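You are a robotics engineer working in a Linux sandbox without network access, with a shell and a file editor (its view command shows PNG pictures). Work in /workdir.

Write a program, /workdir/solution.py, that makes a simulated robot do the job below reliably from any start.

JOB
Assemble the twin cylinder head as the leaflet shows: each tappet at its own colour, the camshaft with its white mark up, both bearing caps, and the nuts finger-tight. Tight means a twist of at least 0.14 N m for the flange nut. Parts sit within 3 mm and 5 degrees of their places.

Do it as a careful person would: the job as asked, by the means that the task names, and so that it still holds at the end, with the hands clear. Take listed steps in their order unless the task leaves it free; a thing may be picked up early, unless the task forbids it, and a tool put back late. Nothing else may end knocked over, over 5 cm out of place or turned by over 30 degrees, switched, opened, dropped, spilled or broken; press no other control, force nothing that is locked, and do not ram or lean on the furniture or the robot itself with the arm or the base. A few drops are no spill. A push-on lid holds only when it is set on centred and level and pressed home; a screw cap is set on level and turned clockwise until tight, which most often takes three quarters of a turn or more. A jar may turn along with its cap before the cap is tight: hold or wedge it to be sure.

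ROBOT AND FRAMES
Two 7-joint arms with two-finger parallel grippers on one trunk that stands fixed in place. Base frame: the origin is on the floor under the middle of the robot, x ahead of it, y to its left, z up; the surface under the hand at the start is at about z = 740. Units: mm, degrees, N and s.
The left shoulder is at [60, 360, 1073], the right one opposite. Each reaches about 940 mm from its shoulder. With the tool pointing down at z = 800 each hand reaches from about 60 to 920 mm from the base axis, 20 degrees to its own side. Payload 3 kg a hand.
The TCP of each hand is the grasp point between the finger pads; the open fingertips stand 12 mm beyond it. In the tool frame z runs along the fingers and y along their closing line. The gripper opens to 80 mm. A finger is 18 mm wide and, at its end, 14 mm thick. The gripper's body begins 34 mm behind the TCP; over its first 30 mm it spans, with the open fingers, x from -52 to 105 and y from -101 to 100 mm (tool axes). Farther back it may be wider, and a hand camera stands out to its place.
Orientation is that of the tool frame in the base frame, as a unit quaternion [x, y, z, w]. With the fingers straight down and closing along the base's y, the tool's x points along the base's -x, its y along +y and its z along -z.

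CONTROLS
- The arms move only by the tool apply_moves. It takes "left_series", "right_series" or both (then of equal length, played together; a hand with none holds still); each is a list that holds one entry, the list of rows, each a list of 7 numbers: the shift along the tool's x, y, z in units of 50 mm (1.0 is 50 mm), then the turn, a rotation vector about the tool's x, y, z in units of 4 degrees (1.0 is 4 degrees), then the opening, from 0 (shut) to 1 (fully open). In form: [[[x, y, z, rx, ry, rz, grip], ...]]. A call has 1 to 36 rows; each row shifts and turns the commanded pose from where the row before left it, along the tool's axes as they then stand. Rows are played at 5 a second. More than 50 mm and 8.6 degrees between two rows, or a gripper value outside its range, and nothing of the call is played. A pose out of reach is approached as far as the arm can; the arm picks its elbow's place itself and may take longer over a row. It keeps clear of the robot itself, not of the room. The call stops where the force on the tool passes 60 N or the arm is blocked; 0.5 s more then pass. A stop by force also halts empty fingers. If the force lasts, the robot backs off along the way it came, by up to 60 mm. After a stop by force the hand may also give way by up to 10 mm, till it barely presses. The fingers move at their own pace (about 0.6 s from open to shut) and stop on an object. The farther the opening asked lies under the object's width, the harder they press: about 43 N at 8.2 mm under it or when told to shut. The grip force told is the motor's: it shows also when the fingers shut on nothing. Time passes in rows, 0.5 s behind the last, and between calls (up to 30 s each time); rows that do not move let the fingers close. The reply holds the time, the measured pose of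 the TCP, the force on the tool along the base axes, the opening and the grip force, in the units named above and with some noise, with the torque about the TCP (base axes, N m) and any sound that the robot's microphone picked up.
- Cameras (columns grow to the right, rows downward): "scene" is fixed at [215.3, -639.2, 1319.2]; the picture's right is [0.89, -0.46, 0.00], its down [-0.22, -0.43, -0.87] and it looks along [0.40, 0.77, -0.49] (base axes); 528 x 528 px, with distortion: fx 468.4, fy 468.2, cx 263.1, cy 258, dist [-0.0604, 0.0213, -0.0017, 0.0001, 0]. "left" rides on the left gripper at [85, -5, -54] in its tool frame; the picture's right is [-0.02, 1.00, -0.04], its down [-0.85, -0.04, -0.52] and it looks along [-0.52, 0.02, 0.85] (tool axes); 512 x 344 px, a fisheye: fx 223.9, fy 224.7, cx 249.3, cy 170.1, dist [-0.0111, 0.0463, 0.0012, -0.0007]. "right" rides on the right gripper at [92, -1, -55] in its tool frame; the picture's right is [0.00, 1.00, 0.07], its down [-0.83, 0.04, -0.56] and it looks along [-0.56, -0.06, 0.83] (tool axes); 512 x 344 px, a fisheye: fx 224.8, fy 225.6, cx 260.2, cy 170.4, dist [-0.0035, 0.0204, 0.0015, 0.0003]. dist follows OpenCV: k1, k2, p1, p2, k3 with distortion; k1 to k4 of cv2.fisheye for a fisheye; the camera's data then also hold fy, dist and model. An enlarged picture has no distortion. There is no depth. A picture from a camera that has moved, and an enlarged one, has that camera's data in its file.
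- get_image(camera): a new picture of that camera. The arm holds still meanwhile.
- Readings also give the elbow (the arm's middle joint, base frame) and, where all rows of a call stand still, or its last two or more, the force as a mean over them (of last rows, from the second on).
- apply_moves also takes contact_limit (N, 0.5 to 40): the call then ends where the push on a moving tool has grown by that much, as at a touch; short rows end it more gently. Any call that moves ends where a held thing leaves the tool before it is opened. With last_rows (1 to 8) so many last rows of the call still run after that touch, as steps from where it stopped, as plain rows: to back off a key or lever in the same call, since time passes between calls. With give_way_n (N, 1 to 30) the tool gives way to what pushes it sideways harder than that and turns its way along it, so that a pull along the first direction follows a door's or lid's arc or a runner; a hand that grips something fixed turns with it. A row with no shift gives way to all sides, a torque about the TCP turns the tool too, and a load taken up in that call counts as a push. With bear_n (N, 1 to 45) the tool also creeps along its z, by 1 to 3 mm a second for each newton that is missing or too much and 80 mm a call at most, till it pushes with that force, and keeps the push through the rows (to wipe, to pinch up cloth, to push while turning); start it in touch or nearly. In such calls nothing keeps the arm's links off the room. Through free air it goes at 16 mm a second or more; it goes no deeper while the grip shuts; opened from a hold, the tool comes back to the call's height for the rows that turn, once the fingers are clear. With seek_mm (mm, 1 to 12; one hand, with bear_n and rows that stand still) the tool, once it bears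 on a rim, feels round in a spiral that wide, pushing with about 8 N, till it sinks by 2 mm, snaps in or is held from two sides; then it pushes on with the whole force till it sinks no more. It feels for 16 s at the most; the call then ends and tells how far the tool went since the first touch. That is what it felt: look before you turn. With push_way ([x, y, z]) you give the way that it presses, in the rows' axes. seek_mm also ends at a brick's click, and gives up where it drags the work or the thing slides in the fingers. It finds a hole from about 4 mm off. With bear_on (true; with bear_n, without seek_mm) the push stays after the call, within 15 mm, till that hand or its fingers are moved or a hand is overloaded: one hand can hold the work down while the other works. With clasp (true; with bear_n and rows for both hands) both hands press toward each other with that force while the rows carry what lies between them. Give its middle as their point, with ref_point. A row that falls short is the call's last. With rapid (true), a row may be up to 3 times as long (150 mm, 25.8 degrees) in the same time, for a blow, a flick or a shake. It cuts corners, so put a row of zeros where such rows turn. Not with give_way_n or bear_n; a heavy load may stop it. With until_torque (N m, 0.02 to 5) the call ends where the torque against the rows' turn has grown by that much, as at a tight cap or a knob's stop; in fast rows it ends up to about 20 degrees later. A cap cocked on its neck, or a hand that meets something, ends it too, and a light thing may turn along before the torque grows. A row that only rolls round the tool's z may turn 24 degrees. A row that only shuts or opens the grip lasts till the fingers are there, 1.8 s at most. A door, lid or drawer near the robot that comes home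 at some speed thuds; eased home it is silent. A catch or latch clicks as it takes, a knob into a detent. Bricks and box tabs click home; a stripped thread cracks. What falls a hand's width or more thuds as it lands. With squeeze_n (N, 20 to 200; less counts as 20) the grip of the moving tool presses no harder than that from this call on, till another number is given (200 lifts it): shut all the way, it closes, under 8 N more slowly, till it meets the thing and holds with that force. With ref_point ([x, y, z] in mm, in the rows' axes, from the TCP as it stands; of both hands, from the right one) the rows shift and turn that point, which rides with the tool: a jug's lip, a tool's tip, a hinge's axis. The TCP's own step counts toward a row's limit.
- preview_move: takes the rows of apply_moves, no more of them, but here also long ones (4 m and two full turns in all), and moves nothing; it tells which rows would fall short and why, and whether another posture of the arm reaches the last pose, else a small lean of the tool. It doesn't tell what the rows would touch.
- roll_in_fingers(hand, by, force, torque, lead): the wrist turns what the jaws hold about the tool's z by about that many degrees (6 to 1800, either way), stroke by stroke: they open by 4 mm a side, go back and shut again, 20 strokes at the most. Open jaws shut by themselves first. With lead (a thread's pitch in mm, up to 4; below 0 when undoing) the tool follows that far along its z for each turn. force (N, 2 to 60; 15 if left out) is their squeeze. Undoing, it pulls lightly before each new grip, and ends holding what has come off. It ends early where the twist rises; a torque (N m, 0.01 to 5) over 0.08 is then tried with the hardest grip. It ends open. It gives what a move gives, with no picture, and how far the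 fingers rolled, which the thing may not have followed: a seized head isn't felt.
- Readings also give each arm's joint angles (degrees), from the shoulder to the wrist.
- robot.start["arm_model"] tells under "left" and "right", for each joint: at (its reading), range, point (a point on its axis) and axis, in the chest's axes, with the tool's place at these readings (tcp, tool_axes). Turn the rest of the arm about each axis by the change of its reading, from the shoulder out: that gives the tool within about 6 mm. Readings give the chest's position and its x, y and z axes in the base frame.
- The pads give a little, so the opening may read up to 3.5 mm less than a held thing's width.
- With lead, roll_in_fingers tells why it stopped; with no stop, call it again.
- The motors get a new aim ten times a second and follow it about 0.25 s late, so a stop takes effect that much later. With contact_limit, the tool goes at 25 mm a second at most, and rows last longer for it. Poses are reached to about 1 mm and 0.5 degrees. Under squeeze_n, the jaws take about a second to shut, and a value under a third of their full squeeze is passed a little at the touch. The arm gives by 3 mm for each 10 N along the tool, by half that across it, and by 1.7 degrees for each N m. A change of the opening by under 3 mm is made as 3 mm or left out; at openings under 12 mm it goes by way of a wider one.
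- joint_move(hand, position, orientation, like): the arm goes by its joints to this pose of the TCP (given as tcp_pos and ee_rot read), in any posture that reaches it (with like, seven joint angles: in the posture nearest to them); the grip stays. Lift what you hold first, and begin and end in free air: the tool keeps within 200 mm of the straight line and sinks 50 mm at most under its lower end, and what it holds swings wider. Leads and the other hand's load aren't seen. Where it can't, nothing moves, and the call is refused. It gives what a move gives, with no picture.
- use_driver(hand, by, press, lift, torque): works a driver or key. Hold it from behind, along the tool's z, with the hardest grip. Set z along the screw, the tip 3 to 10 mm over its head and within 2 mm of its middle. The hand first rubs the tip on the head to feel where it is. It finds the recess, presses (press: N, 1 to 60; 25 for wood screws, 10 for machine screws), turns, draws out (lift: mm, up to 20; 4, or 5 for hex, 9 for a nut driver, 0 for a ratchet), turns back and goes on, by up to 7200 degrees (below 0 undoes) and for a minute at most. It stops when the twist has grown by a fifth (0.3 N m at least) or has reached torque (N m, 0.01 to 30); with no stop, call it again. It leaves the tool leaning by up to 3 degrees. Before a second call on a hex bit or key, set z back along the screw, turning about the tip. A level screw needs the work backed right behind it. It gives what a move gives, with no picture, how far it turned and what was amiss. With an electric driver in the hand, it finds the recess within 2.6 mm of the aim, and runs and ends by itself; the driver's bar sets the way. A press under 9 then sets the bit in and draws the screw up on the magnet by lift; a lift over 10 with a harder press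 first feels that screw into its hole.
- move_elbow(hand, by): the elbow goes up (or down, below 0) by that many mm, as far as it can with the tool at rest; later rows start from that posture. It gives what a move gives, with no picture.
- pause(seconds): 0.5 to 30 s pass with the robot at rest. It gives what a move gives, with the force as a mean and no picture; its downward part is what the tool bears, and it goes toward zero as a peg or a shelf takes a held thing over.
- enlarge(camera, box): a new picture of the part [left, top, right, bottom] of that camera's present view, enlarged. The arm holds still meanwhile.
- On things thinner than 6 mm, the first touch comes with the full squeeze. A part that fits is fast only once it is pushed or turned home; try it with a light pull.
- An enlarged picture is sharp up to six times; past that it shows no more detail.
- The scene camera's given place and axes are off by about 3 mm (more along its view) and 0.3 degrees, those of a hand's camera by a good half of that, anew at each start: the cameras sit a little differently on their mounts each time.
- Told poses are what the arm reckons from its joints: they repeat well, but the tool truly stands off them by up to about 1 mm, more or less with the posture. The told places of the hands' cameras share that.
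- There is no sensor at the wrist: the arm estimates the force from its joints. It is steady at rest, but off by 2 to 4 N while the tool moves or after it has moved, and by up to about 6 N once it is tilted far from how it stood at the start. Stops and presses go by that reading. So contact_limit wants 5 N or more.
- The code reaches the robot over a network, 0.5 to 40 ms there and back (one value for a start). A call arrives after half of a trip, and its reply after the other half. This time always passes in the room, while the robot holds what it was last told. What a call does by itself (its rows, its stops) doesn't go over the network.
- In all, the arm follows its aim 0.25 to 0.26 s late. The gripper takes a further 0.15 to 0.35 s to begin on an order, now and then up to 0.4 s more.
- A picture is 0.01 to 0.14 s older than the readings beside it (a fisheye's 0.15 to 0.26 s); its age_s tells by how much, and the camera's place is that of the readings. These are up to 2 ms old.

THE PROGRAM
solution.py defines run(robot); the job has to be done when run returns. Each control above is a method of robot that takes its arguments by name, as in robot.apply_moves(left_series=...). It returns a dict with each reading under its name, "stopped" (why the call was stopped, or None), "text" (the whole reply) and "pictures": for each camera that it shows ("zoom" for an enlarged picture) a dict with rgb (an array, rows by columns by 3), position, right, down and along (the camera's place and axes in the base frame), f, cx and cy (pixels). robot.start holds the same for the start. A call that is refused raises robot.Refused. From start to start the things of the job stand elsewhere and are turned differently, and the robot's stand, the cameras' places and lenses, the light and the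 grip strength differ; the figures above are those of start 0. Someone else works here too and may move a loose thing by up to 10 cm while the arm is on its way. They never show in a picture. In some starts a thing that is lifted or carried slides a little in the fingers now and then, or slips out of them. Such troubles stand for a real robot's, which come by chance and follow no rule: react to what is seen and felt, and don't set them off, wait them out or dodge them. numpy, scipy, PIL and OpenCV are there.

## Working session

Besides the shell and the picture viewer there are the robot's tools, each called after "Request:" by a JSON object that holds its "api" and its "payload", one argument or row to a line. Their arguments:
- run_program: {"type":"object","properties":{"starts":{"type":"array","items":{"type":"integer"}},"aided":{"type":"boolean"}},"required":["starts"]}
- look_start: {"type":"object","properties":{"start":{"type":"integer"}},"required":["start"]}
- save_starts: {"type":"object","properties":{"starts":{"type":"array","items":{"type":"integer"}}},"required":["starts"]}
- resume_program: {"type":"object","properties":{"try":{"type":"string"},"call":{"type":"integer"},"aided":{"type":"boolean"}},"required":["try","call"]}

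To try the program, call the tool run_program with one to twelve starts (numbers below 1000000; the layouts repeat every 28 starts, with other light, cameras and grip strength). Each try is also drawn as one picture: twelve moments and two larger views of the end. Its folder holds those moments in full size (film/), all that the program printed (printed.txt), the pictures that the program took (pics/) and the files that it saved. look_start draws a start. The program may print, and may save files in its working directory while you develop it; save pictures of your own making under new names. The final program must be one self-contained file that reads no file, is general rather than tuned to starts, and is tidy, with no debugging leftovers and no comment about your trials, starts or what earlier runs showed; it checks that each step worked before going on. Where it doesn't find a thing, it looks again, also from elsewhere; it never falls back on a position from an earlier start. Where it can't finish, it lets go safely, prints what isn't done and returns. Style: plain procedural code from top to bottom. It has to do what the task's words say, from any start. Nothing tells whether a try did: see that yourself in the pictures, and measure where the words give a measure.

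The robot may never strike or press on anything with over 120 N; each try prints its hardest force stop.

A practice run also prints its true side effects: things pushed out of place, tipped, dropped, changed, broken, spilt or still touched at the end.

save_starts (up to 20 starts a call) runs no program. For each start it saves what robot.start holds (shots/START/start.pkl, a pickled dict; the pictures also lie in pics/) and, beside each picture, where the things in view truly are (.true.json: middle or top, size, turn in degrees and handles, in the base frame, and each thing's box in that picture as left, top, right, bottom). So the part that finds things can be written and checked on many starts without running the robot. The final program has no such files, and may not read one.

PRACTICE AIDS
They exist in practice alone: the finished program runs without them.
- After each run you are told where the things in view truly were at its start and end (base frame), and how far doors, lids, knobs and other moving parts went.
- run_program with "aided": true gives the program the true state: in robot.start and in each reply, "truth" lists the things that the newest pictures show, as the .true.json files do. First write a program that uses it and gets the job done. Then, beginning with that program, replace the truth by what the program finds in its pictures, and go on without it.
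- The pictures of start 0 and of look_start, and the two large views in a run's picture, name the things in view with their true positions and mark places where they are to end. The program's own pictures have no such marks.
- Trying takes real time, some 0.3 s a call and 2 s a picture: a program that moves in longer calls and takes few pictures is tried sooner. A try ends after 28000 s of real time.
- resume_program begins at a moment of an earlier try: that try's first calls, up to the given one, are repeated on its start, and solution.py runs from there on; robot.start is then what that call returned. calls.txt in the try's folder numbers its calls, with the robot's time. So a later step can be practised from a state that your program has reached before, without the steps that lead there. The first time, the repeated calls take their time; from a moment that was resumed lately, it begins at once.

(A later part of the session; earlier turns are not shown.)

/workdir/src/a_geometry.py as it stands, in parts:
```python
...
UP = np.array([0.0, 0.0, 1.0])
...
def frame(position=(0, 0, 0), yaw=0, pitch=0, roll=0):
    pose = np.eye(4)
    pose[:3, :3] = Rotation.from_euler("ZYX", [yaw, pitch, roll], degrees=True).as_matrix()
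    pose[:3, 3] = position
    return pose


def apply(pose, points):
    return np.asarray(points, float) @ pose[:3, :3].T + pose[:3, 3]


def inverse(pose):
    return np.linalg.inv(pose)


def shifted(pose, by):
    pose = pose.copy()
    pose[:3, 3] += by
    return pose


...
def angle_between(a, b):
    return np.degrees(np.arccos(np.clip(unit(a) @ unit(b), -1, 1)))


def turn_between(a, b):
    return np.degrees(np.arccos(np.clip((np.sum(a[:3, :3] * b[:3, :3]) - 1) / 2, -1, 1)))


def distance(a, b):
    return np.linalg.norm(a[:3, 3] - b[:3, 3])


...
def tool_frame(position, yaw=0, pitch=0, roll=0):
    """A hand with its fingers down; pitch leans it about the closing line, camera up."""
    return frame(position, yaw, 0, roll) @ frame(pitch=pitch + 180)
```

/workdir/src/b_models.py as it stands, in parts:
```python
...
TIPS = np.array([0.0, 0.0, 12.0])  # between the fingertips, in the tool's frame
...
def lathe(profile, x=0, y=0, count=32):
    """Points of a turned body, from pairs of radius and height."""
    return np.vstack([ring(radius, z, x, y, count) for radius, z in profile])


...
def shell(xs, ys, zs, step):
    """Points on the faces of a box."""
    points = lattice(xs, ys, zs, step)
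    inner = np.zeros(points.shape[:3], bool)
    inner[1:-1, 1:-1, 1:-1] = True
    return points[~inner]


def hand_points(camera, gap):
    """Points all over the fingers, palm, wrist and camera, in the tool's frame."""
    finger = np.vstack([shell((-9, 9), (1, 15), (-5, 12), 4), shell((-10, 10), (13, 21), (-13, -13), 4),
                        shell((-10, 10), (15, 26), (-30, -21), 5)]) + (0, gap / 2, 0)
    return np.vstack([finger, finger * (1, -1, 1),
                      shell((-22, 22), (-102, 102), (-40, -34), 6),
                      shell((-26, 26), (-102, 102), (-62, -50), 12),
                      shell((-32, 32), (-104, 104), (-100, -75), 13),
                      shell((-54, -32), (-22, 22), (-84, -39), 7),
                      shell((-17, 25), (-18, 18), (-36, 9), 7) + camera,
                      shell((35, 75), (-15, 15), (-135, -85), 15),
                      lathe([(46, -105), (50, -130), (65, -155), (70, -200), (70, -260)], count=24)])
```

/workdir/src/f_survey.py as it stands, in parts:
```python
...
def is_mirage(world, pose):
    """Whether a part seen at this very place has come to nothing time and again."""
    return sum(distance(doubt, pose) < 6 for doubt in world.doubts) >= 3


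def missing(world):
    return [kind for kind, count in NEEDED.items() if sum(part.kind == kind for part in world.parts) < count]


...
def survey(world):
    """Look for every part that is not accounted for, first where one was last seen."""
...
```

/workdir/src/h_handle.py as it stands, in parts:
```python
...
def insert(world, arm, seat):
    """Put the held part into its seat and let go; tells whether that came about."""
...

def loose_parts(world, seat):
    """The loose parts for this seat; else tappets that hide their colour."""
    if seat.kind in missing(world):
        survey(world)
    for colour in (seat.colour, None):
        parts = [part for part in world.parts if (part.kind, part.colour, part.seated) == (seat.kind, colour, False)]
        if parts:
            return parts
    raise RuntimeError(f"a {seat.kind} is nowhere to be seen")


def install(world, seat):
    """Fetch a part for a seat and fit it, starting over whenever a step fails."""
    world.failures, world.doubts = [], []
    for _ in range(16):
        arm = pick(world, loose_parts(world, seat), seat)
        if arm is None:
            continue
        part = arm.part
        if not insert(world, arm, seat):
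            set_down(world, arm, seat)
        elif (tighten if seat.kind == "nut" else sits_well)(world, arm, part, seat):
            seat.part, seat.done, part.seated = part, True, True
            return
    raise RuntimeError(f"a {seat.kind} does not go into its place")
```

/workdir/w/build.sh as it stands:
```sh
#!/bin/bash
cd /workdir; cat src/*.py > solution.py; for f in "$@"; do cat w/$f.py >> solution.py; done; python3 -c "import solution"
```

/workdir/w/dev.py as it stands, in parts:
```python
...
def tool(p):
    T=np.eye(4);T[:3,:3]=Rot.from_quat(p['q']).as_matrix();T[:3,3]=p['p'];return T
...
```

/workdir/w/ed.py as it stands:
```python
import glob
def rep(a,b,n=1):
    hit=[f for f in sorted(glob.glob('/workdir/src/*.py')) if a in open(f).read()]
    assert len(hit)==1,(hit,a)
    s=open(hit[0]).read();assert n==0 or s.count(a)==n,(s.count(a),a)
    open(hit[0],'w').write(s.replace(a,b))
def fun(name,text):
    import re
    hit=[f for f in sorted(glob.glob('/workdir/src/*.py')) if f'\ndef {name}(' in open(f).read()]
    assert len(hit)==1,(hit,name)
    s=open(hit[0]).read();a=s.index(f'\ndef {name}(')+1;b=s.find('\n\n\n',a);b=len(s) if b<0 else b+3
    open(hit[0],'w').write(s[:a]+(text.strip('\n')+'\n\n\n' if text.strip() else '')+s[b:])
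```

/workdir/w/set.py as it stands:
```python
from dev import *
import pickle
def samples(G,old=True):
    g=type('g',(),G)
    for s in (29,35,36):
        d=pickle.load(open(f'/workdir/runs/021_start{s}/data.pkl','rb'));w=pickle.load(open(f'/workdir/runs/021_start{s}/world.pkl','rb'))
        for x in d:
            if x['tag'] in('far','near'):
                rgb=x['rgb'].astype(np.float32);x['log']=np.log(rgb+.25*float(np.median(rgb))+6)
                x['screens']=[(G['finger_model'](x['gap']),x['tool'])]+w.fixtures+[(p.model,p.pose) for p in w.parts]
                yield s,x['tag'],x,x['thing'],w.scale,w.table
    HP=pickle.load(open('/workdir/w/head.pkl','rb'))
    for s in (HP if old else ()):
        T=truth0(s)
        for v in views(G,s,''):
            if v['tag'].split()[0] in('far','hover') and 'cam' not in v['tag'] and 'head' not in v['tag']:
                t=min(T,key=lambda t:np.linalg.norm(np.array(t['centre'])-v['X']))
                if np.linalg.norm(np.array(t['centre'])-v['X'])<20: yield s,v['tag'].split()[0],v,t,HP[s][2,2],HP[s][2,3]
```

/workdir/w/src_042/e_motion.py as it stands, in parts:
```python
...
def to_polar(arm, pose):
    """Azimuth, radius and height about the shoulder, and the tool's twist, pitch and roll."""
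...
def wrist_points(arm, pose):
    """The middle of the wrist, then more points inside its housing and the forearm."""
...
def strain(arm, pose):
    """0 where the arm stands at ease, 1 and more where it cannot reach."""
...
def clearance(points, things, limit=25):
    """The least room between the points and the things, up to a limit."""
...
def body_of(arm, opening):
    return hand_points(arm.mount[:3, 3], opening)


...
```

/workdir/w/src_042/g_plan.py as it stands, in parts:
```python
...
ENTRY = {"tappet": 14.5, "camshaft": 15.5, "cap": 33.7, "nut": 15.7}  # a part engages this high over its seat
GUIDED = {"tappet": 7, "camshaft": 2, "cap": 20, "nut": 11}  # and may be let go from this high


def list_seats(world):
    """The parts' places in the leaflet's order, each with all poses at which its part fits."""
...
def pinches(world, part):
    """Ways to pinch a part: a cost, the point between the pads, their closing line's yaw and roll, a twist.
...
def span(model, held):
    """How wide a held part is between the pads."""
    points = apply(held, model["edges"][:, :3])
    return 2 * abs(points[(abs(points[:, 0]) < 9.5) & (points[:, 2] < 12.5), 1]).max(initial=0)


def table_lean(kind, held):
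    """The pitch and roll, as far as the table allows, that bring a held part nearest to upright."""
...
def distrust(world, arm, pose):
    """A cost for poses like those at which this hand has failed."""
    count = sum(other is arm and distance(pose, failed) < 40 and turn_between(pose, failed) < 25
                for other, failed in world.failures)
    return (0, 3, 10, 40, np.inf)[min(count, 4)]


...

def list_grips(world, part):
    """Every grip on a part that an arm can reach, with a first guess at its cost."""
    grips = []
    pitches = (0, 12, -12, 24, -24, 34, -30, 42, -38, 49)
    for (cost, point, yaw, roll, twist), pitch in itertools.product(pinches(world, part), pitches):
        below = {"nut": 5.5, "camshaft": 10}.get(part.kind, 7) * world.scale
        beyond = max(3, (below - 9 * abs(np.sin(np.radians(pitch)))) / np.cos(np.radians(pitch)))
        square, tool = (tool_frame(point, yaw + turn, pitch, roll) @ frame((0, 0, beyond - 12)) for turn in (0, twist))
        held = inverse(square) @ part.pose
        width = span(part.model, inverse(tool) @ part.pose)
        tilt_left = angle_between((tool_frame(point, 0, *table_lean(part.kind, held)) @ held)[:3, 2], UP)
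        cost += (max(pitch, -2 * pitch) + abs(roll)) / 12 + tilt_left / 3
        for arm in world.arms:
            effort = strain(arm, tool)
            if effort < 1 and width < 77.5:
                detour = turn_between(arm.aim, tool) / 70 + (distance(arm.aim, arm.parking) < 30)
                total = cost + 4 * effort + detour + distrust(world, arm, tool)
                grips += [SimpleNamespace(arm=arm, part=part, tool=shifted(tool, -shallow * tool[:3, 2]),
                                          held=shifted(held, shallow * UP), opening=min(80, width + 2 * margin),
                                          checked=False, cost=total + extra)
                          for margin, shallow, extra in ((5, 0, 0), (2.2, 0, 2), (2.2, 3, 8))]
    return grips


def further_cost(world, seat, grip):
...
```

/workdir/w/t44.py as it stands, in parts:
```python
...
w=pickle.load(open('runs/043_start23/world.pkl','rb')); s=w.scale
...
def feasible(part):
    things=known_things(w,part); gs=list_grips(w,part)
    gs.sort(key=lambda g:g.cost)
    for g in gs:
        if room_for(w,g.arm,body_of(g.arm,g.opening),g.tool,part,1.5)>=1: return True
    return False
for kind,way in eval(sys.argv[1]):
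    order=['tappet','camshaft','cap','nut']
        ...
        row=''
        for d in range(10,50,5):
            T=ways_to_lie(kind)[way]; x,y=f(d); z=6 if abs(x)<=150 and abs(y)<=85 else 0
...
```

View /workdir/w/m.png

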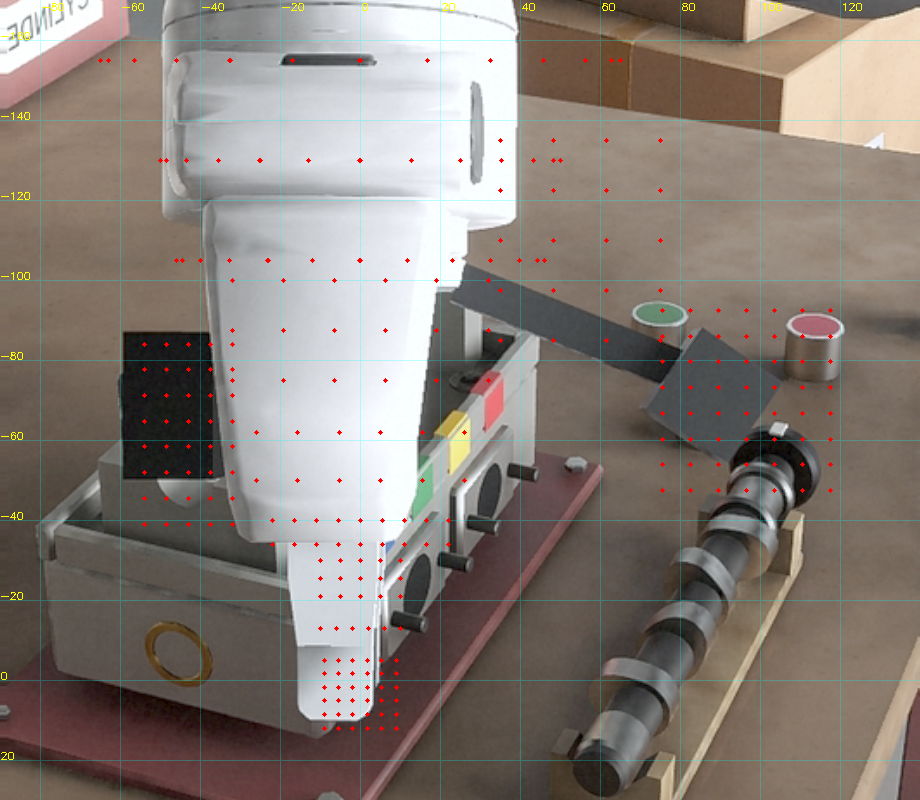

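```bash
cd /workdir && python3 - <<'EOF'
import sys; sys.path.insert(0,'w')
from ed import *
fun('hand_points','''def hand_points(mount, gap):
    """Points all over the fingers, palm, wrist and camera, in the tool's frame."""
    finger = np.vstack([shell((-9, 9), (1, 15), (-5, 12), 4), shell((-10, 10), (13, 21), (-13, -13), 4),
                        shell((-10, 10), (15, 26), (-30, -21), 5)]) + (0, gap / 2, 0)
    return np.vstack([finger, finger * (1, -1, 1),
                      shell((-22, 22), (-102, 102), (-40, -34), 6),
                      shell((-26, 26), (-102, 102), (-62, -50), 12),
                      shell((-32, 32), (-104, 104), (-100, -75), 13),
                      shell((-54, -32), (-22, 22), (-86, -46), 7),
                      shell((-44, -30), (-22, 22), (-40, -40), 7),
                      apply(mount, shell((-18, 18), (-15, 15), (-15, 15), 7)) + (2, 0, -13),
                      shell((35, 75), (-15, 15), (-125, -80), 15),
                      lathe([(46, -105), (50, -130), (65, -155), (70, -200), (70, -260)], count=24)])
''')
rep('return hand_points(arm.mount[:3, 3], opening)','return hand_points(arm.mount, opening)')
rep('''    pitches = (0, 12, -12, 24, -24, 34, -30, 42, -38, 49)
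''','''    pitches = (0, 12, -12, 24, -24, 34, -30, 42, -38, 49, 55)
    makeshifts = [(2.2, (0, 0, 0), 2), (2.2, (0, 0, -3), 8), (2.2, (5, 0, -2), 10), (2.2, (-4, 0, -2), 10)]
''')
rep('''                grips += [SimpleNamespace(arm=arm, part=part, tool=shifted(tool, -shallow * tool[:3, 2]),
                                          held=shifted(held, shallow * UP), opening=min(80, width + 2 * margin),
                                          checked=False, cost=total + extra)
                          for margin, shallow, extra in ((5, 0, 0), (2.2, 0, 2), (2.2, 3, 8))]
''','''                grips += [SimpleNamespace(arm=arm, part=part, tool=shifted(tool, tool[:3, :3] @ off),
                                          held=shifted(held, np.negative(off)), opening=min(80, width + 2 * margin),
                                          checked=False, cost=total + extra)
                          for margin, off, extra in [(5, (0, 0, 0), 0)] + makeshifts]
''')
EOF
(timeout 550 python3 w/t44.py "[('nut',0),('cap',0)]" > w/o0.txt & timeout 550 python3 w/t44.py "[('nut',1),('tappet',0)]" > w/o1.txt; wait); paste w/o0.txt w/o1.txt; cat w/t30.py | head -30
```

```text
nut 0	nut 1
   +x y0    ...... .	   +x y0    XXX... X
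   +x y-20  ...... .	   +x y-20  ...... .
   +x y50   ...... .	   +x y50    XXX.. X
   -x y0    XXXXXX .	   -x y0    XXXXXX .
   -x y-35  ...... .	   -x y-35  X.XX.. .
   -y x40   ...  ...	   -y x40    .. ....
   -y x95   ...  ...	   -y x95   X..  XX.
   +y x95   X..  ...	   +y x95   XX.  ...
73	155
cap 0	tappet 0
   +x y0      .. .  	   +x y0     .....  
   +x y-20       .  	   +x y-20   .....  
   +x y50    .   .  	   +x y50    .....  
   -x y0         .  	   -x y0     .....  
   -x y-35      ..  	   -x y-35   .....  
   -y x40     .    .	   -y x40     .   ..
   -y x95          .	   -y x95    ..   ..
   +y x95     .  .  	   +y x95    ..   ..
21	24
from t27 import *
import time
for f in sorted(glob.glob('w/p_*.pkl')):
    s,t,P=pickle.load(open(f,'rb'));w=pickle.load(open(f'runs/027_start{s}/world.pkl','rb'));w.failures=[];t0=time.time()
    kind=t['name'].split()[-1];p=SimpleNamespace(kind=kind,model=w.models[kind],pose=P,seated=False,colour=None);w.parts.append(p)
    seat=[q for q in w.seats if q.kind==kind][0];p.colour=seat.colour
    best=None;n=0
    for g in sorted(list_grips(w,p),key=lambda g:g.cost):
        if best and g.cost>best[0]: break
        c=g.cost+further_cost(w,seat,g);n+=1
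        if np.isfinite(c) and (not best or c<best[0]): best=(c,g)
    l=(apply(inverse(w.head),P[:3,3])/w.scale).round()
    if best: g=best[1];print(f[4:-4],kind,l,t['tilt'],'c%.0f'%best[0],'room %.1f'%room_for(w,g.arm,body_of(g.arm,g.opening),g.tool,p),to_polar(g.arm,g.tool)[4:].round(),'%.0fs'%(time.time()-t0))
    else:
        def room(g):
            pts=apply(g.tool,body_of(g.arm,g.opening));return min(clearance(pts,known_things(w,p),5),pts[:,2].min()-w.table)
        g=max(list_grips(w,p),key=room);B=body_of(g.arm,g.opening);pts=apply(g.tool,B);r=room(g)
        idx=np.arange(len(B))
        while len(idx)>1:
            h=idx[:len(idx)//2];idx=h if min(clearance(pts[h],known_things(w,p),5),pts[h,2].min()-w.table)<=r+1e-6 else idx[len(idx)//2:]
        print(f[4:-4],kind,l,t['tilt'],'NONE %.1f'%r,to_polar(g.arm,g.tool)[4:].round(),'hand',B[idx[0]].round(),'head',(apply(inverse(w.head),pts[idx[0]])/w.scale).round())
```

```bash
cd /workdir && python3 - <<'EOF'
s=open('w/t44.py').read()
s=s.replace("    return False\n","""    if len(sys.argv)>2:
        def room(g):
            pts=apply(g.tool,body_of(g.arm,g.opening));return min(clearance(pts,things,5),pts[:,2].min()-w.table,clearance(wrist_points(g.arm,g.tool),things,70)-62,wrist_points(g.arm,g.tool)[:,2].min()-62-w.table)
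        g=max(gs,key=room);B=body_of(g.arm,g.opening);pts=apply(g.tool,B);r=room(g);idx=np.arange(len(B))
        while len(idx)>1:
            h=idx[:len(idx)//2];idx=h if min(clearance(pts[h],things,5),pts[h,2].min()-w.table)<=r+1e-6 else idx[len(idx)//2:]
        q=inverse(w.head)@part.pose
        print('      ',(q[:3,3]/s).round(),q[:3,2].round(1),'%.1f'%r,to_polar(g.arm,g.tool)[4:].round(),'hand',B[idx[0]].round(),'head',(apply(inverse(w.head),pts[idx[0]])/w.scale).round())
    return False
""").replace("range(10,50,5)","(range(10,50,5) if len(sys.argv)<3 else (12,20,45))")
open('w/t44.py','w').write(s)
EOF
timeout 570 python3 w/t44.py "[('nut',1)]" d
```

```text
nut 1
       [160.  -0.   8.] [-0.2 -1.  -0.2] 0.6 [-12. -10.] hand [ 9. 25. 12.] head [169. -25.   1.]
   +x y0    ..X
       [160. -20.   8.] [ 0.2  1.  -0.2] 0.9 [-12.  10.] hand [  9. -24.  12.] head [173.   2.   1.]
   +x y-20  ..X
       [127.  50.  14.] [-0.1  1.  -0.2] -0.2 [ 42. -10.] hand [-9. 25. 12.] head [129.  74.   6.]
       [135.  50.  14.] [ 0.2  1.  -0.2] -0.8 [ 42. -10.] hand [-9. 23.  9.] head [136.  74.   9.]
   +x y50   XX.
       [-127.   -0.   14.] [ 1.   0.1 -0.2] -3.0 [-38.  -0.] hand [-54. -16. -66.] head [-133.  -16.  112.]
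       [-135.   -0.   14.] [ 0.6 -0.8 -0.2] -3.2 [-38.  10.] hand [-54.  22. -66.] head [-137.    5.  116.]
   -x y0    XX.
       [-127.  -35.   14.] [-0.2 -1.  -0.2] -0.4 [ 42. -10.] hand [-9. 25. 12.] head [-129.  -60.    6.]
       [-135.  -35.   14.] [ 0.3 -0.9 -0.2] -0.2 [ 34. -10.] hand [-9. 26. 12.] head [-138.  -61.    6.]
       [-160.  -35.    8.] [ 0.4  0.9 -0.2] 0.4 [-24.  -0.] hand [  5. -28.  12.] head [-150.  -63.    5.]
   -x y-35  XXX
       [ 40. -74.  14.] [ 0.9 -0.4 -0.2] -1.3 [ 24. -10.] hand [ 10. -26. -21.] head [ 18. -80.  51.]
   -y x40   X..
       [ 95. -74.  14.] [ 0.1 -1.  -0.2] 0.7 [42. -0.] hand [-54.  -9. -59.] head [  93. -165.   31.]
       [ 95. -82.  14.] [ 0.6  0.8 -0.2] 0.9 [42.  0.] hand [-54.  -3. -53.] head [  91. -164.   29.]
   -y x95   XX.
       [95. 74. 14.] [ 1.   0.1 -0.2] -2.6 [-24. -10.] hand [ 9. 25. 12.] head [119.  81.   3.]
       [95. 82. 14.] [ 0.8 -0.6 -0.2] -1.4 [-24. -10.] hand [-48.   3. -46.] head [111.  61.  87.]
   +y x95   XX.
225
```

```bash
cd /workdir && python3 - <<'EOF'
import sys; sys.path.insert(0,'w')
from ed import *
fun('list_grips','''def list_grips(world, part):
    """Every grip on a part that an arm can reach, with a first guess at its cost."""
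    grips = []
    pitches = (0, 12, -12, 24, -24, 34, -30, 42, -38, 49, 55)
    for (cost, point, yaw, roll, twist), pitch in itertools.product(pinches(world, part), pitches):
        below = {"nut": 5.5, "camshaft": 10}.get(part.kind, 7) * world.scale
        depth = frame(max(3, (below - 9 * abs(np.sin(np.radians(pitch)))) / np.cos(np.radians(pitch))) * UP - TIPS)
        held = inverse(tool_frame(point, yaw, pitch, roll) @ depth) @ part.pose
        tool = tool_frame(point, yaw + twist, pitch, 0 if part.kind == "nut" and abs(roll) < 15 else roll) @ depth
        width = span(part.model, inverse(tool) @ part.pose)
        tilt_left = angle_between((tool_frame(point, 0, *table_lean(part.kind, held)) @ held)[:3, 2], UP)
        cost += (max(pitch, -2 * pitch) + abs(roll)) / 12 + tilt_left / 3
        shifts = apply(frame(yaw=yaw + twist), [shift for _, shift, _ in LEEWAYS])
        for arm in world.arms:
            effort = strain(arm, tool)
            if effort < 1 and width < 77.5:
                detour = turn_between(arm.aim, tool) / 70 + (distance(arm.aim, arm.parking) < 30)
                total = cost + 4 * effort + detour + distrust(world, arm, tool)
                grips += [SimpleNamespace(arm=arm, part=part, tool=shifted(tool, shift), cost=total + extra,
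                                          held=shifted(held, -shift @ tool[:3, :3]), checked=False,
                                          opening=min(80, width + 2 * margin))
                          for (margin, _, extra), shift in zip(LEEWAYS, shifts)]
    return grips
''')
rep('''# and may be let go from this high
''','''# and may be let go from this high
# Where room is short, a grip makes do with less play beside the part and with a shift off its middle, at a cost.
LEEWAYS = ((5, (0, 0, 0), 0), (2.2, (0, 0, 0), 2), (2.2, (0, 0, 3), 8), (2.2, (4, 0, 2.5), 10), (2.2, (-4, 0, 2.5), 10))
''')
EOF
(timeout 550 python3 w/t44.py "[('nut',1),('nut',0)]" > w/o0.txt & timeout 550 python3 w/t30.py > w/o1.txt; wait); cat w/o0.txt; cut -c1-100 w/o1.txt
```

```text
nut 1
   +x y0    ...... .
   +x y-20  ...... .
   +x y50    ..... .
   -x y0    XXXXX. .
   -x y-35  ...... .
   -y x40    .. ....
   -y x95   X..  ...
   +y x95   X..  ...
135
nut 0
   +x y0    ...... .
   +x y-20  ...... .
   +x y50   ..X... .
   -x y0    XXXXX. .
   -x y-35  ...... .
   -y x40   ...  ...
   -y x95   ...  ...
   +y x95   X..  ...
74
84_0 nut [ 73. -43.  82.] 96 NONE -0.9 [12.  0.] hand [-9. 13.  5.] head [ 85. -56.  86.]
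84_1 nut [  2. -39.  83.] 0 c12 room 2.6 [24.  0.] 2s
84_2 nut [128. -78.  12.] 180 c61 room 1.3 [34.  0.] 4s
85_0 tappet [-67.  13. 107.] 0 c5 room 4.0 [-0. -1.] 1s
85_1 tappet [-43. -33.  95.] 143 c52 room 4.6 [34. 12.] 9s
86_1 nut [133. -38.  15.] 0 c13 room 2.0 [42.  0.] 2s
87_0 nut [141.  16.  11.] 96 c65 room 1.4 [-24.   0.] 3s
87_1 nut [146. -41.  13.] 0 c16 room 2.0 [-30.   0.] 2s
87_2 nut [126. -74.  15.] 93 c49 room 1.2 [12.  0.] 5s
88_1 tappet [-31. -39.  90.] 90 c46 room 3.8 [24. -1.] 17s
88_2 tappet [ 34.  -2. 106.] 0 c2 room 10.0 [-0. -0.] 0s
89_0 nut [-13. -60.  96.] 0 c3 room 3.9 [-0.  0.] 0s
89_1 nut [ 49. -97.   6.] 96 NONE -2.2 [24.  0.] hand [ 2. 31. 12.] head [ 75. -83.   4.]
90_1 nut [-63.  35.  83.] 0 NONE -1.1 [34.  0.] hand [ 16. -90. -34.] head [ 21.   2. 133.]
91_0 nut [137.  24.  11.] 0 c17 room 1.5 [-30.   0.] 1s
91_1 nut [62. 29. 82.] 0 NONE -5.1 [12.  0.] hand [ 22.  90. -34.] head [-19.   6. 129.]
92_0 tappet [-113.  -58.  102.] 0 c3 room 5.6 [-0.  0.] 0s
92_1 tappet [21. 38. 92.] 90 c31 room 1.1 [-30.  -0.] 5s
92_3 tappet [ -9. -36.  92.] 90 c48 room 6.3 [34.  0.] 15s
93_0 cap [133. -20.  17.] 0 c19 room 1.8 [49.  0.] 6s
93_1 nut [-70.  35.  82.] 93 NONE -3.2 [-38.   0.] hand [ -9. -19.  12.] head [-91.  35.  88.]
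93_3 nut [127. -75.  13.] 0 c6 room 2.7 [12.  0.] 0s
94_0 tappet [-37. -37.  91.] 0 c7 room 2.7 [12. -2.] 1s
94_1 tappet [  4.  -0. 106.] 0 c2 room 10.0 [-0. -1.] 0s
94_2 tappet [-42.  36.  90.] 0 c7 room 2.0 [12.  1.] 1s
95_0 nut [-14. -45.  83.] 0 c22 room 2.2 [24.  0.] 3s
95_1 nut [141. -13.  19.] 0 c15 room 4.6 [49.  0.] 2s
95_3 nut [168. -27.   8.] 96 c47 room 7.0 [-12.   0.] 3s
```

```bash
cd /workdir && python3 - <<'EOF'
import sys; sys.path.insert(0,'w')
from ed import *
fun('loose_parts','''def loose_parts(world, seat):
    """The loose parts for this seat, else tappets that hide their colour; failing both, all is surveyed afresh."""
    for _ in range(3):
        if seat.kind in missing(world):
            survey(world)
        loose = [part for part in world.parts if part.kind == seat.kind and not part.seated]
        for colour in (seat.colour, None):
            if any(part.colour == colour for part in loose):
                return [part for part in loose if part.colour == colour]
        world.parts = [part for part in world.parts if part.seated]
    raise RuntimeError(f"a {seat.kind} is nowhere to be seen or cannot be gripped where it lies")
''')
rep('distance(doubt, pose) < 6 for','distance(doubt, pose) < 15 for')
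rep('''    for _ in range(16):
        arm = pick''','''    for _ in range(24):
        arm = pick''')
EOF
w/build.sh debug; awk 'length>120' src/*.py
```

```text
(no output)
```

Request:
{"api": "run_program", "payload": {
  "starts": [42,43,44,45,46,47,48,49,50,51,52,53],
  "aided": true
}}

```text
start 42: the program ran to its end; ended at 1405 s after 567 calls; force stops 0; side effects: none; picture: runs/046_start42/film.png
truly, at the start (base frame, mm): red tappet middle [628.0, 159.0, 757.0], turned 151.0 degrees; yellow tappet middle [671.0, 271.0, 757.0], turned 75.0 degrees; green tappet middle [483.0, 373.0, 757.0], turned -170.0 degrees; blue tappet middle [510.0, 173.0, 757.0], turned 100.0 degrees; camshaft middle [426.0, -59.0, 766.0], turned -64.0 degrees; bearing cap middle [639.0, -264.0, 753.0], turned 104.0 degrees; bearing cap middle [622.0, -362.0, 753.0], turned 138.0 degrees; flange nut middle [495.0, -249.0, 751.0], turned 4.0 degrees; flange nut middle [503.0, -372.0, 751.0], turned -24.0 degrees; flange nut middle [509.0, -201.0, 751.0], turned 140.0 degrees; flange nut middle [357.0, -230.0, 751.0], turned -118.0 degrees
truly, at the end (base frame, mm): red tappet middle [604.0, 7.0, 835.0], turned 119.0 degrees; yellow tappet middle [598.0, -32.0, 835.0], turned 67.0 degrees; green tappet middle [593.0, -72.0, 835.0], turned -179.0 degrees; blue tappet middle [588.0, -112.0, 835.0], turned 139.0 degrees; camshaft middle [598.0, -38.0, 863.0], turned -98.0 degrees; bearing cap middle [583.0, -146.0, 872.0], turned 82.0 degrees; bearing cap middle [609.0, 42.0, 872.0], turned 82.0 degrees; flange nut middle [581.0, 46.0, 888.0], turned 114.0 degrees; flange nut middle [636.0, 38.0, 888.0], turned 112.0 degrees; flange nut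 middle [555.0, -143.0, 888.0], turned -115.0 degrees; flange nut middle [610.0, -150.0, 888.0], turned -9.0 degrees
The cylinder head is assembled.
TRUE tap4 2.3/0 cam1 0.7/0 cap2 0.9/0 nut4 1.6/0
real 1512 cpu 110

start 43: the program ran to its end; ended at 1593 s after 624 calls; force stops 0; side effects: none; picture: runs/046_start43/film.png
truly, at the start (base frame, mm): red tappet middle [508.0, 413.0, 743.0], turned 70.0 degrees; yellow tappet middle [399.0, 308.0, 743.0], turned -100.0 degrees; green tappet middle [645.0, 506.0, 743.0], turned 143.0 degrees; blue tappet middle [459.0, 398.0, 743.0], turned 9.0 degrees; camshaft middle [412.0, 133.0, 762.0], turned -92.0 degrees; bearing cap middle [654.0, -120.0, 739.0], turned 107.0 degrees; bearing cap middle [537.0, -120.0, 739.0], turned 39.0 degrees; flange nut middle [379.0, -59.0, 737.0], turned 135.0 degrees; flange nut middle [485.0, -73.0, 737.0], turned 36.0 degrees; flange nut middle [413.0, -143.0, 737.0], turned -58.0 degrees; flange nut middle [373.0, -204.0, 737.0], turned -80.0 degrees
truly, at the end (base frame, mm): red tappet middle [593.0, 172.0, 817.0], turned -22.0 degrees; yellow tappet middle [592.0, 134.0, 817.0], turned -174.0 degrees; green tappet middle [591.0, 96.0, 817.0], turned 97.0 degrees; blue tappet middle [589.0, 58.0, 817.0], turned -39.0 degrees; camshaft middle [592.0, 127.0, 842.0], turned -92.0 degrees; bearing cap middle [589.0, 26.0, 851.0], turned 88.0 degrees; bearing cap middle [594.0, 205.0, 851.0], turned 88.0 degrees; flange nut middle [562.0, 26.0, 866.0], turned 12.0 degrees; flange nut middle [620.0, 204.0, 866.0], turned -92.0 degrees; flange nut middle [567.0, 206.0, 866.0], turned 178.0 degrees; flange nut middle [615.0, 24.0, 866.0], turned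 161.0 degrees
A tappet has slipped out of the fingers.
A tappet was laid down for a new grip.
A nut has slipped out of the fingers.
The cylinder head is assembled.
TRUE tap4 3.0/0 cam1 1.6/1 cap2 2.9/0 nut4 3.3/0
real 1709 cpu 126 travel@89 measure_held@89 line_up@89 line_up@102 travel@292 measure_held@292 line_up@292

start 44: the program ran to its end; ended at 2674 s after 1378 calls; force stops 0; side effects: none; picture: runs/046_start44/film.png
truly, at the start (base frame, mm): red tappet middle [775.0, 194.0, 750.0], turned -134.0 degrees; yellow tappet middle [658.0, 39.0, 750.0], turned -130.0 degrees; green tappet middle [663.0, 213.0, 750.0], turned 37.0 degrees; blue tappet middle [764.0, 126.0, 750.0], turned -142.0 degrees; camshaft middle [583.0, -26.0, 769.0], turned -104.0 degrees; bearing cap middle [727.0, -265.0, 746.0], turned -37.0 degrees; bearing cap middle [804.0, -363.0, 746.0], turned 148.0 degrees; flange nut middle [502.0, -111.0, 744.0], turned -3.0 degrees; flange nut middle [630.0, -377.0, 744.0], turned 85.0 degrees; flange nut middle [693.0, -235.0, 744.0], turned -150.0 degrees; flange nut middle [523.0, -210.0, 744.0], turned -110.0 degrees
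truly, at the end (base frame, mm): red tappet middle [768.0, -30.0, 824.0], turned 121.0 degrees; yellow tappet middle [759.0, -66.0, 824.0], turned -85.0 degrees; green tappet middle [750.0, -103.0, 824.0], turned -21.0 degrees; blue tappet middle [740.0, -139.0, 824.0], turned -67.0 degrees; camshaft middle [758.0, -72.0, 849.0], turned -104.0 degrees; bearing cap middle [776.0, 3.0, 858.0], turned -104.0 degrees; bearing cap middle [732.0, -171.0, 858.0], turned 75.0 degrees; flange nut middle [802.0, -4.0, 873.0], turned -81.0 degrees; flange nut middle [758.0, -178.0, 873.0], turned -37.0 degrees; flange nut middle [706.0, -164.0, 873.0], turned 82.0 degrees; flange nut middle [751.0, 9.0, 873.0], turned 127.0 degrees
A tappet was laid down for a new grip.
A cap does not show where it was seen before.
A cap does not show where it was seen before.
The cylinder head is assembled.
TRUE tap4 1.6/0 cam1 1.6/0 cap2 1.0/0 nut4 1.3/0
real 2725 cpu 491 line_up@138 look_again@213 pick@213 travel@233 pick@248 travel@272 pick@283 travel@309 pick@322 travel@346 pick@367 travel@392 pick@409 travel@433 look_again@459 pick@459

start 45: the program ran to its end; ended at 1340 s after 550 calls; force stops 0; side effects: none; picture: runs/046_start45/film.png
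truly, at the start (base frame, mm): red tappet middle [554.0, 160.0, 757.0], turned -3.0 degrees; yellow tappet middle [765.0, 292.0, 757.0], turned 55.0 degrees; green tappet middle [593.0, 265.0, 757.0], turned -156.0 degrees; blue tappet middle [791.0, 226.0, 757.0], turned 156.0 degrees; camshaft middle [545.0, -5.0, 776.0], turned -95.0 degrees; bearing cap middle [591.0, -214.0, 753.0], turned -157.0 degrees; bearing cap middle [776.0, -347.0, 753.0], turned -48.0 degrees; flange nut middle [728.0, -208.0, 751.0], turned -3.0 degrees; flange nut middle [618.0, -372.0, 751.0], turned -54.0 degrees; flange nut middle [626.0, -319.0, 751.0], turned -100.0 degrees; flange nut middle [551.0, -383.0, 751.0], turned -66.0 degrees
truly, at the end (base frame, mm): red tappet middle [728.0, 26.0, 834.0], turned -33.0 degrees; yellow tappet middle [725.0, -14.0, 834.0], turned 50.0 degrees; green tappet middle [721.0, -53.0, 834.0], turned -161.0 degrees; blue tappet middle [718.0, -93.0, 834.0], turned 121.0 degrees; camshaft middle [724.0, -19.0, 861.0], turned -95.0 degrees; bearing cap middle [731.0, 60.0, 870.0], turned 85.0 degrees; bearing cap middle [715.0, -127.0, 870.0], turned -96.0 degrees; flange nut middle [688.0, -125.0, 885.0], turned -125.0 degrees; flange nut middle [703.0, 62.0, 885.0], turned 39.0 degrees; flange nut middle [743.0, -129.0, 885.0], turned 142.0 degrees; flange nut middle [759.0, 58.0, 885.0], turned -142.0 degrees
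The cylinder head is assembled.
TRUE tap4 3.0/0 cam1 1.4/1 cap2 2.4/0 nut4 3.1/0
real 1427 cpu 108

start 46: the program ran to its end; ended at 1479 s after 553 calls; force stops 0; side effects: none; picture: runs/046_start46/film.png
truly, at the start (base frame, mm): red tappet middle [486.0, 216.0, 759.0], turned -104.0 degrees; yellow tappet middle [389.0, 383.0, 759.0], turned 165.0 degrees; green tappet middle [443.0, 134.0, 759.0], turned 146.0 degrees; blue tappet middle [379.0, 128.0, 759.0], turned 97.0 degrees; camshaft middle [399.0, -46.0, 777.0], turned -94.0 degrees; bearing cap middle [488.0, -238.0, 755.0], turned 115.0 degrees; bearing cap middle [418.0, -465.0, 755.0], turned -141.0 degrees; flange nut middle [409.0, -365.0, 753.0], turned 0.0 degrees; flange nut middle [483.0, -322.0, 753.0], turned 65.0 degrees; flange nut middle [389.0, -305.0, 753.0], turned -165.0 degrees; flange nut middle [516.0, -382.0, 753.0], turned 157.0 degrees; leaflet middle [763.0, -156.0, 883.0], turned -100.0 degrees
truly, at the end (base frame, mm): red tappet middle [581.0, -15.0, 832.0], turned -13.0 degrees; yellow tappet middle [579.0, -52.0, 832.0], turned 104.0 degrees; green tappet middle [576.0, -89.0, 832.0], turned 141.0 degrees; blue tappet middle [574.0, -127.0, 832.0], turned 63.0 degrees; camshaft middle [578.0, -57.0, 857.0], turned -94.0 degrees; bearing cap middle [583.0, 18.0, 866.0], turned 86.0 degrees; bearing cap middle [572.0, -159.0, 866.0], turned -94.0 degrees; flange nut middle [557.0, 19.0, 881.0], turned 153.0 degrees; flange nut middle [609.0, 16.0, 881.0], turned -147.0 degrees; flange nut middle [546.0, -158.0, 881.0], turned -27.0 degrees; flange nut middle [598.0, -161.0, 881.0], turned 5.0 degrees
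A nut has slipped out of the fingers.
The cylinder head is assembled.
TRUE tap4 2.2/0 cam1 1.8/0 cap2 1.8/0 nut4 1.7/0
real 1628 cpu 108 travel@256 measure_held@256 line_up@256

start 47: the program ran to its end; ended at 1327 s after 551 calls; force stops 0; side effects: none; picture: runs/046_start47/film.png
truly, at the start (base frame, mm): red tappet middle [581.0, -11.0, 760.0], turned 17.0 degrees; yellow tappet middle [667.0, -45.0, 760.0], turned -130.0 degrees; green tappet middle [720.0, 70.0, 760.0], turned 55.0 degrees; blue tappet middle [586.0, 94.0, 760.0], turned 84.0 degrees; camshaft middle [521.0, -169.0, 779.0], turned -104.0 degrees; bearing cap middle [549.0, -521.0, 756.0], turned 17.0 degrees; bearing cap middle [558.0, -625.0, 756.0], turned 64.0 degrees; flange nut middle [443.0, -412.0, 754.0], turned 74.0 degrees; flange nut middle [411.0, -461.0, 754.0], turned -159.0 degrees; flange nut middle [558.0, -383.0, 754.0], turned 34.0 degrees; flange nut middle [484.0, -476.0, 754.0], turned 141.0 degrees
truly, at the end (base frame, mm): red tappet middle [707.0, -171.0, 835.0], turned 77.0 degrees; yellow tappet middle [697.0, -208.0, 835.0], turned -128.0 degrees; green tappet middle [688.0, -246.0, 835.0], turned -19.0 degrees; blue tappet middle [678.0, -283.0, 835.0], turned 40.0 degrees; camshaft middle [696.0, -215.0, 862.0], turned -104.0 degrees; bearing cap middle [716.0, -138.0, 870.0], turned 75.0 degrees; bearing cap middle [670.0, -316.0, 870.0], turned 76.0 degrees; flange nut middle [689.0, -132.0, 886.0], turned -68.0 degrees; flange nut middle [643.0, -309.0, 886.0], turned 52.0 degrees; flange nut middle [696.0, -323.0, 886.0], turned -112.0 degrees; flange nut middle [741.0, -145.0, 886.0], turned 22.0 degrees
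A tappet does not show where it was seen before.
The cylinder head is assembled.
TRUE tap4 1.4/0 cam1 2.2/1 cap2 1.9/0 nut4 2.0/0
real 1466 cpu 107 look_again@82 pick@82

start 48: the program ran to its end; ended at 1468 s after 556 calls; force stops 0; side effects: none; picture: runs/046_start48/film.png
truly, at the start (base frame, mm): red tappet middle [484.0, 466.0, 749.0], turned 44.0 degrees; yellow tappet middle [599.0, 622.0, 749.0], turned 161.0 degrees; green tappet middle [592.0, 486.0, 749.0], turned 67.0 degrees; blue tappet middle [476.0, 396.0, 749.0], turned -35.0 degrees; camshaft middle [544.0, 202.0, 770.0], turned -85.0 degrees; bearing cap middle [682.0, -61.0, 744.0], turned -59.0 degrees; bearing cap middle [881.0, -159.0, 744.0], turned 11.0 degrees; flange nut middle [582.0, -74.0, 742.0], turned 97.0 degrees; flange nut middle [519.0, -153.0, 742.0], turned 134.0 degrees; flange nut middle [568.0, 38.0, 742.0], turned -103.0 degrees; flange nut middle [552.0, -49.0, 742.0], turned -176.0 degrees
truly, at the end (base frame, mm): red tappet middle [719.0, 267.0, 832.0], turned -13.0 degrees; yellow tappet middle [723.0, 225.0, 832.0], turned 164.0 degrees; green tappet middle [727.0, 182.0, 832.0], turned 66.0 degrees; blue tappet middle [730.0, 139.0, 832.0], turned -34.0 degrees; camshaft middle [723.0, 218.0, 861.0], turned -85.0 degrees; bearing cap middle [715.0, 305.0, 871.0], turned -86.0 degrees; bearing cap middle [734.0, 102.0, 871.0], turned -85.0 degrees; flange nut middle [745.0, 307.0, 888.0], turned 178.0 degrees; flange nut middle [764.0, 105.0, 888.0], turned -136.0 degrees; flange nut middle [704.0, 99.0, 888.0], turned -17.0 degrees; flange nut middle [686.0, 302.0, 888.0], turned -94.0 degrees
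A tappet does not show where it was seen before.
The cylinder head is assembled.
TRUE tap4 2.2/0 cam1 1.4/1 cap2 1.6/0 nut4 1.9/0
real 1557 cpu 104 measure_held@62 pick@64 look_again@67 pick@67 measure_held@197 pick@199

start 49: the program ran to its end; ended at 1564 s after 593 calls; force stops 0; side effects: none; picture: runs/046_start49/film.png
truly, at the start (base frame, mm): red tappet middle [565.0, 402.0, 749.0], turned 52.0 degrees; yellow tappet middle [452.0, 227.0, 749.0], turned -46.0 degrees; green tappet middle [573.0, 346.0, 749.0], turned -97.0 degrees; blue tappet middle [583.0, 229.0, 749.0], turned -154.0 degrees; camshaft middle [495.0, 67.0, 769.0], turned -90.0 degrees; bearing cap middle [629.0, -187.0, 745.0], turned 98.0 degrees; bearing cap middle [698.0, -332.0, 745.0], turned 102.0 degrees; flange nut middle [552.0, -123.0, 743.0], turned 178.0 degrees; flange nut middle [462.0, -175.0, 743.0], turned 159.0 degrees; flange nut middle [486.0, -125.0, 743.0], turned 58.0 degrees; flange nut middle [519.0, -293.0, 743.0], turned -41.0 degrees; leaflet middle [929.0, 91.0, 863.0], turned -103.0 degrees
truly, at the end (base frame, mm): red tappet middle [675.0, 114.0, 828.0], turned -55.0 degrees; yellow tappet middle [675.0, 74.0, 828.0], turned -46.0 degrees; green tappet middle [675.0, 33.0, 828.0], turned -98.0 degrees; blue tappet middle [675.0, -8.0, 828.0], turned 138.0 degrees; camshaft middle [675.0, 68.0, 856.0], turned -90.0 degrees; bearing cap middle [675.0, -43.0, 865.0], turned -90.0 degrees; bearing cap middle [674.0, 150.0, 865.0], turned -91.0 degrees; flange nut middle [646.0, 150.0, 882.0], turned 47.0 degrees; flange nut middle [703.0, 150.0, 882.0], turned 31.0 degrees; flange nut middle [703.0, -43.0, 882.0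], turned -73.0 degrees; flange nut middle [646.0, -43.0, 882.0], turned -178.0 degrees
A tappet has slipped out of the fingers.
A tappet has slipped out of the fingers.
A cap has slipped out of the fingers.
The cylinder head is assembled.
TRUE tap4 1.1/0 cam1 1.5/1 cap2 1.3/0 nut4 1.6/0
real 1632 cpu 112 travel@66 measure_held@66 line_up@66 travel@136 measure_held@136 line_up@136 travel@211 measure_held@211 line_up@211

start 50: the program ran to its end; ended at 1538 s after 611 calls; force stops 0; side effects: none; picture: runs/046_start50/film.png
truly, at the start (base frame, mm): red tappet middle [694.0, 113.0, 760.0], turned 90.0 degrees; yellow tappet middle [578.0, 258.0, 760.0], turned 142.0 degrees; green tappet middle [488.0, 219.0, 760.0], turned 169.0 degrees; blue tappet middle [569.0, 143.0, 760.0], turned 83.0 degrees; camshaft middle [498.0, -57.0, 768.0], turned -129.0 degrees; bearing cap middle [617.0, -440.0, 756.0], turned -161.0 degrees; bearing cap middle [566.0, -519.0, 756.0], turned 29.0 degrees; flange nut middle [458.0, -342.0, 754.0], turned -19.0 degrees; flange nut middle [399.0, -425.0, 754.0], turned 86.0 degrees; flange nut middle [564.0, -341.0, 754.0], turned -27.0 degrees; flange nut middle [514.0, -501.0, 754.0], turned -88.0 degrees; leaflet middle [882.0, -302.0, 888.0], turned -98.0 degrees
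truly, at the end (base frame, mm): red tappet middle [653.0, -79.0, 837.0], turned -1.0 degrees; yellow tappet middle [648.0, -118.0, 837.0], turned 143.0 degrees; green tappet middle [641.0, -157.0, 837.0], turned -152.0 degrees; blue tappet middle [636.0, -196.0, 837.0], turned 136.0 degrees; camshaft middle [646.0, -123.0, 864.0], turned -98.0 degrees; bearing cap middle [631.0, -230.0, 873.0], turned -98.0 degrees; bearing cap middle [658.0, -44.0, 873.0], turned 82.0 degrees; flange nut middle [658.0, -234.0, 889.0], turned 157.0 degrees; flange nut middle [603.0, -226.0, 889.0], turned -102.0 degrees; flange nut middle [686.0, -48.0, 889.0], turned 165.0 degrees; flange nut middle [631.0, -40.0, 889.0], turned 93.0 degrees
A tappet has slipped out of the fingers.
A tappet was laid down for a new grip.
A tappet was laid down for a new grip.
The cylinder head is assembled.
TRUE tap4 0.9/0 cam1 1.3/1 cap2 1.3/0 nut4 1.0/0
real 1647 cpu 147 travel@72 measure_held@72 line_up@72 line_up@84 line_up@112

start 51: the program ran to its end; ended at 1333 s after 580 calls; force stops 0; side effects: none; picture: runs/046_start51/film.png
truly, at the start (base frame, mm): red tappet middle [404.0, 496.0, 746.0], turned 105.0 degrees; yellow tappet middle [472.0, 468.0, 746.0], turned 176.0 degrees; green tappet middle [435.0, 611.0, 746.0], turned -66.0 degrees; blue tappet middle [577.0, 485.0, 746.0], turned -21.0 degrees; camshaft middle [422.0, 196.0, 765.0], turned -80.0 degrees; bearing cap middle [646.0, -25.0, 742.0], turned 46.0 degrees; bearing cap middle [760.0, -73.0, 742.0], turned -85.0 degrees; flange nut middle [468.0, 47.0, 740.0], turned -136.0 degrees; flange nut middle [447.0, -122.0, 740.0], turned -24.0 degrees; flange nut middle [480.0, 156.0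, 740.0], turned -71.0 degrees; flange nut middle [525.0, 2.0, 740.0], turned -96.0 degrees
truly, at the end (base frame, mm): red tappet middle [592.0, 272.0, 822.0], turned -19.0 degrees; yellow tappet middle [598.0, 234.0, 822.0], turned 169.0 degrees; green tappet middle [605.0, 196.0, 822.0], turned -71.0 degrees; blue tappet middle [612.0, 158.0, 822.0], turned -24.0 degrees; camshaft middle [599.0, 229.0, 848.0], turned -80.0 degrees; bearing cap middle [586.0, 305.0, 857.0], turned 100.0 degrees; bearing cap middle [618.0, 124.0, 857.0], turned -80.0 degrees; flange nut middle [559.0, 300.0, 872.0], turned 178.0 degrees; flange nut middle [612.0, 310.0, 872.0], turned -60.0 degrees; flange nut middle [592.0, 120.0, 872.0], turned 147.0 degrees; flange nut middle [645.0, 130.0, 872.0], turned -137.0 degrees
A nut has slipped out of the fingers.
A nut was laid down for a new grip.
The cylinder head is assembled.
TRUE tap4 0.7/0 cam1 1.4/0 cap2 0.9/0 nut4 0.9/0
real 1479 cpu 111 travel@198 measure_held@198 line_up@198 line_up@354

start 52: the program ran to its end; ended at 1498 s after 635 calls; force stops 0; side effects: none; picture: runs/046_start52/film.png
truly, at the start (base frame, mm): red tappet middle [581.0, 313.0, 746.0], turned -111.0 degrees; yellow tappet middle [675.0, 259.0, 746.0], turned 116.0 degrees; green tappet middle [614.0, 250.0, 746.0], turned 167.0 degrees; blue tappet middle [818.0, 262.0, 746.0], turned -107.0 degrees; camshaft middle [585.0, 59.0, 765.0], turned -100.0 degrees; bearing cap middle [814.0, -218.0, 742.0], turned -49.0 degrees; bearing cap middle [757.0, -317.0, 742.0], turned 0.0 degrees; flange nut middle [558.0, -124.0, 740.0], turned 51.0 degrees; flange nut middle [550.0, -307.0, 740.0], turned 77.0 degrees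; flange nut middle [632.0, -50.0, 740.0], turned 12.0 degrees; flange nut middle [609.0, -260.0, 740.0], turned 83.0 degrees; leaflet middle [1002.0, -125.0, 866.0], turned -106.0 degrees
truly, at the end (base frame, mm): red tappet middle [770.0, 72.0, 820.0], turned -88.0 degrees; yellow tappet middle [763.0, 35.0, 820.0], turned 121.0 degrees; green tappet middle [757.0, -3.0, 820.0], turned 165.0 degrees; blue tappet middle [750.0, -40.0, 820.0], turned 159.0 degrees; camshaft middle [762.0, 29.0, 846.0], turned -100.0 degrees; bearing cap middle [745.0, -73.0, 855.0], turned -101.0 degrees; bearing cap middle [775.0, 105.0, 855.0], turned 80.0 degrees; flange nut middle [801.0, 100.0, 870.0], turned 96.0 degrees; flange nut middle [771.0, -78.0, 870.0], turned -23.0 degrees; flange nut middle [749.0, 109.0, 870.0], turned -99.0 degrees; flange nut middle [718.0, -69.0, 870.0], turned -34.0 degrees
A tappet has slipped out of the fingers.
A tappet has slipped out of the fingers.
Not fitted: cap, nut, nut, nut
TRUE tap4 1.8/0 cam1 2.1/0 cap2 2.5/0 nut4 1.8/0
real 1627 cpu 129 travel@72 measure_held@72 line_up@72 travel@127 measure_held@127 line_up@127

start 53: the program ran to its end; ended at 1357 s after 568 calls; force stops 0; side effects: none; picture: runs/046_start53/film.png
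truly, at the start (base frame, mm): red tappet middle [730.0, 224.0, 742.0], turned 54.0 degrees; yellow tappet middle [689.0, 308.0, 742.0], turned -20.0 degrees; green tappet middle [480.0, 357.0, 742.0], turned -38.0 degrees; blue tappet middle [536.0, 278.0, 742.0], turned -77.0 degrees; camshaft middle [429.0, 83.0, 761.0], turned -91.0 degrees; bearing cap middle [620.0, -181.0, 739.0], turned 17.0 degrees; bearing cap middle [593.0, -263.0, 739.0], turned 129.0 degrees; flange nut middle [422.0, -105.0, 737.0], turned -37.0 degrees; flange nut middle [499.0, -181.0, 737.0], turned -32.0 degrees; flange nut middle [380.0, -65.0, 737.0], turned -89.0 degrees; flange nut middle [441.0, -214.0, 737.0], turned -27.0 degrees
truly, at the end (base frame, mm): red tappet middle [610.0, 124.0, 816.0], turned -37.0 degrees; yellow tappet middle [610.0, 85.0, 816.0], turned -25.0 degrees; green tappet middle [609.0, 48.0, 816.0], turned -34.0 degrees; blue tappet middle [608.0, 10.0, 816.0], turned -109.0 degrees; camshaft middle [609.0, 80.0, 842.0], turned -91.0 degrees; bearing cap middle [607.0, -23.0, 851.0], turned 89.0 degrees; bearing cap middle [611.0, 156.0, 851.0], turned 88.0 degrees; flange nut middle [634.0, -24.0, 866.0], turned 73.0 degrees; flange nut middle [637.0, 156.0, 866.0], turned 72.0 degrees; flange nut middle [581.0, -23.0, 866.0], turned 14.0 degrees; flange nut middle [584.0, 157.0, 866.0], turned 72.0 degrees
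A tappet has slipped out of the fingers.
A nut has slipped out of the fingers.
The cylinder head is assembled.
TRUE tap4 1.7/0 cam1 1.0/0 cap2 1.4/0 nut4 0.8/0
real 1464 cpu 110 travel@124 measure_held@124 line_up@124 travel@272 measure_held@272 line_up@272
```

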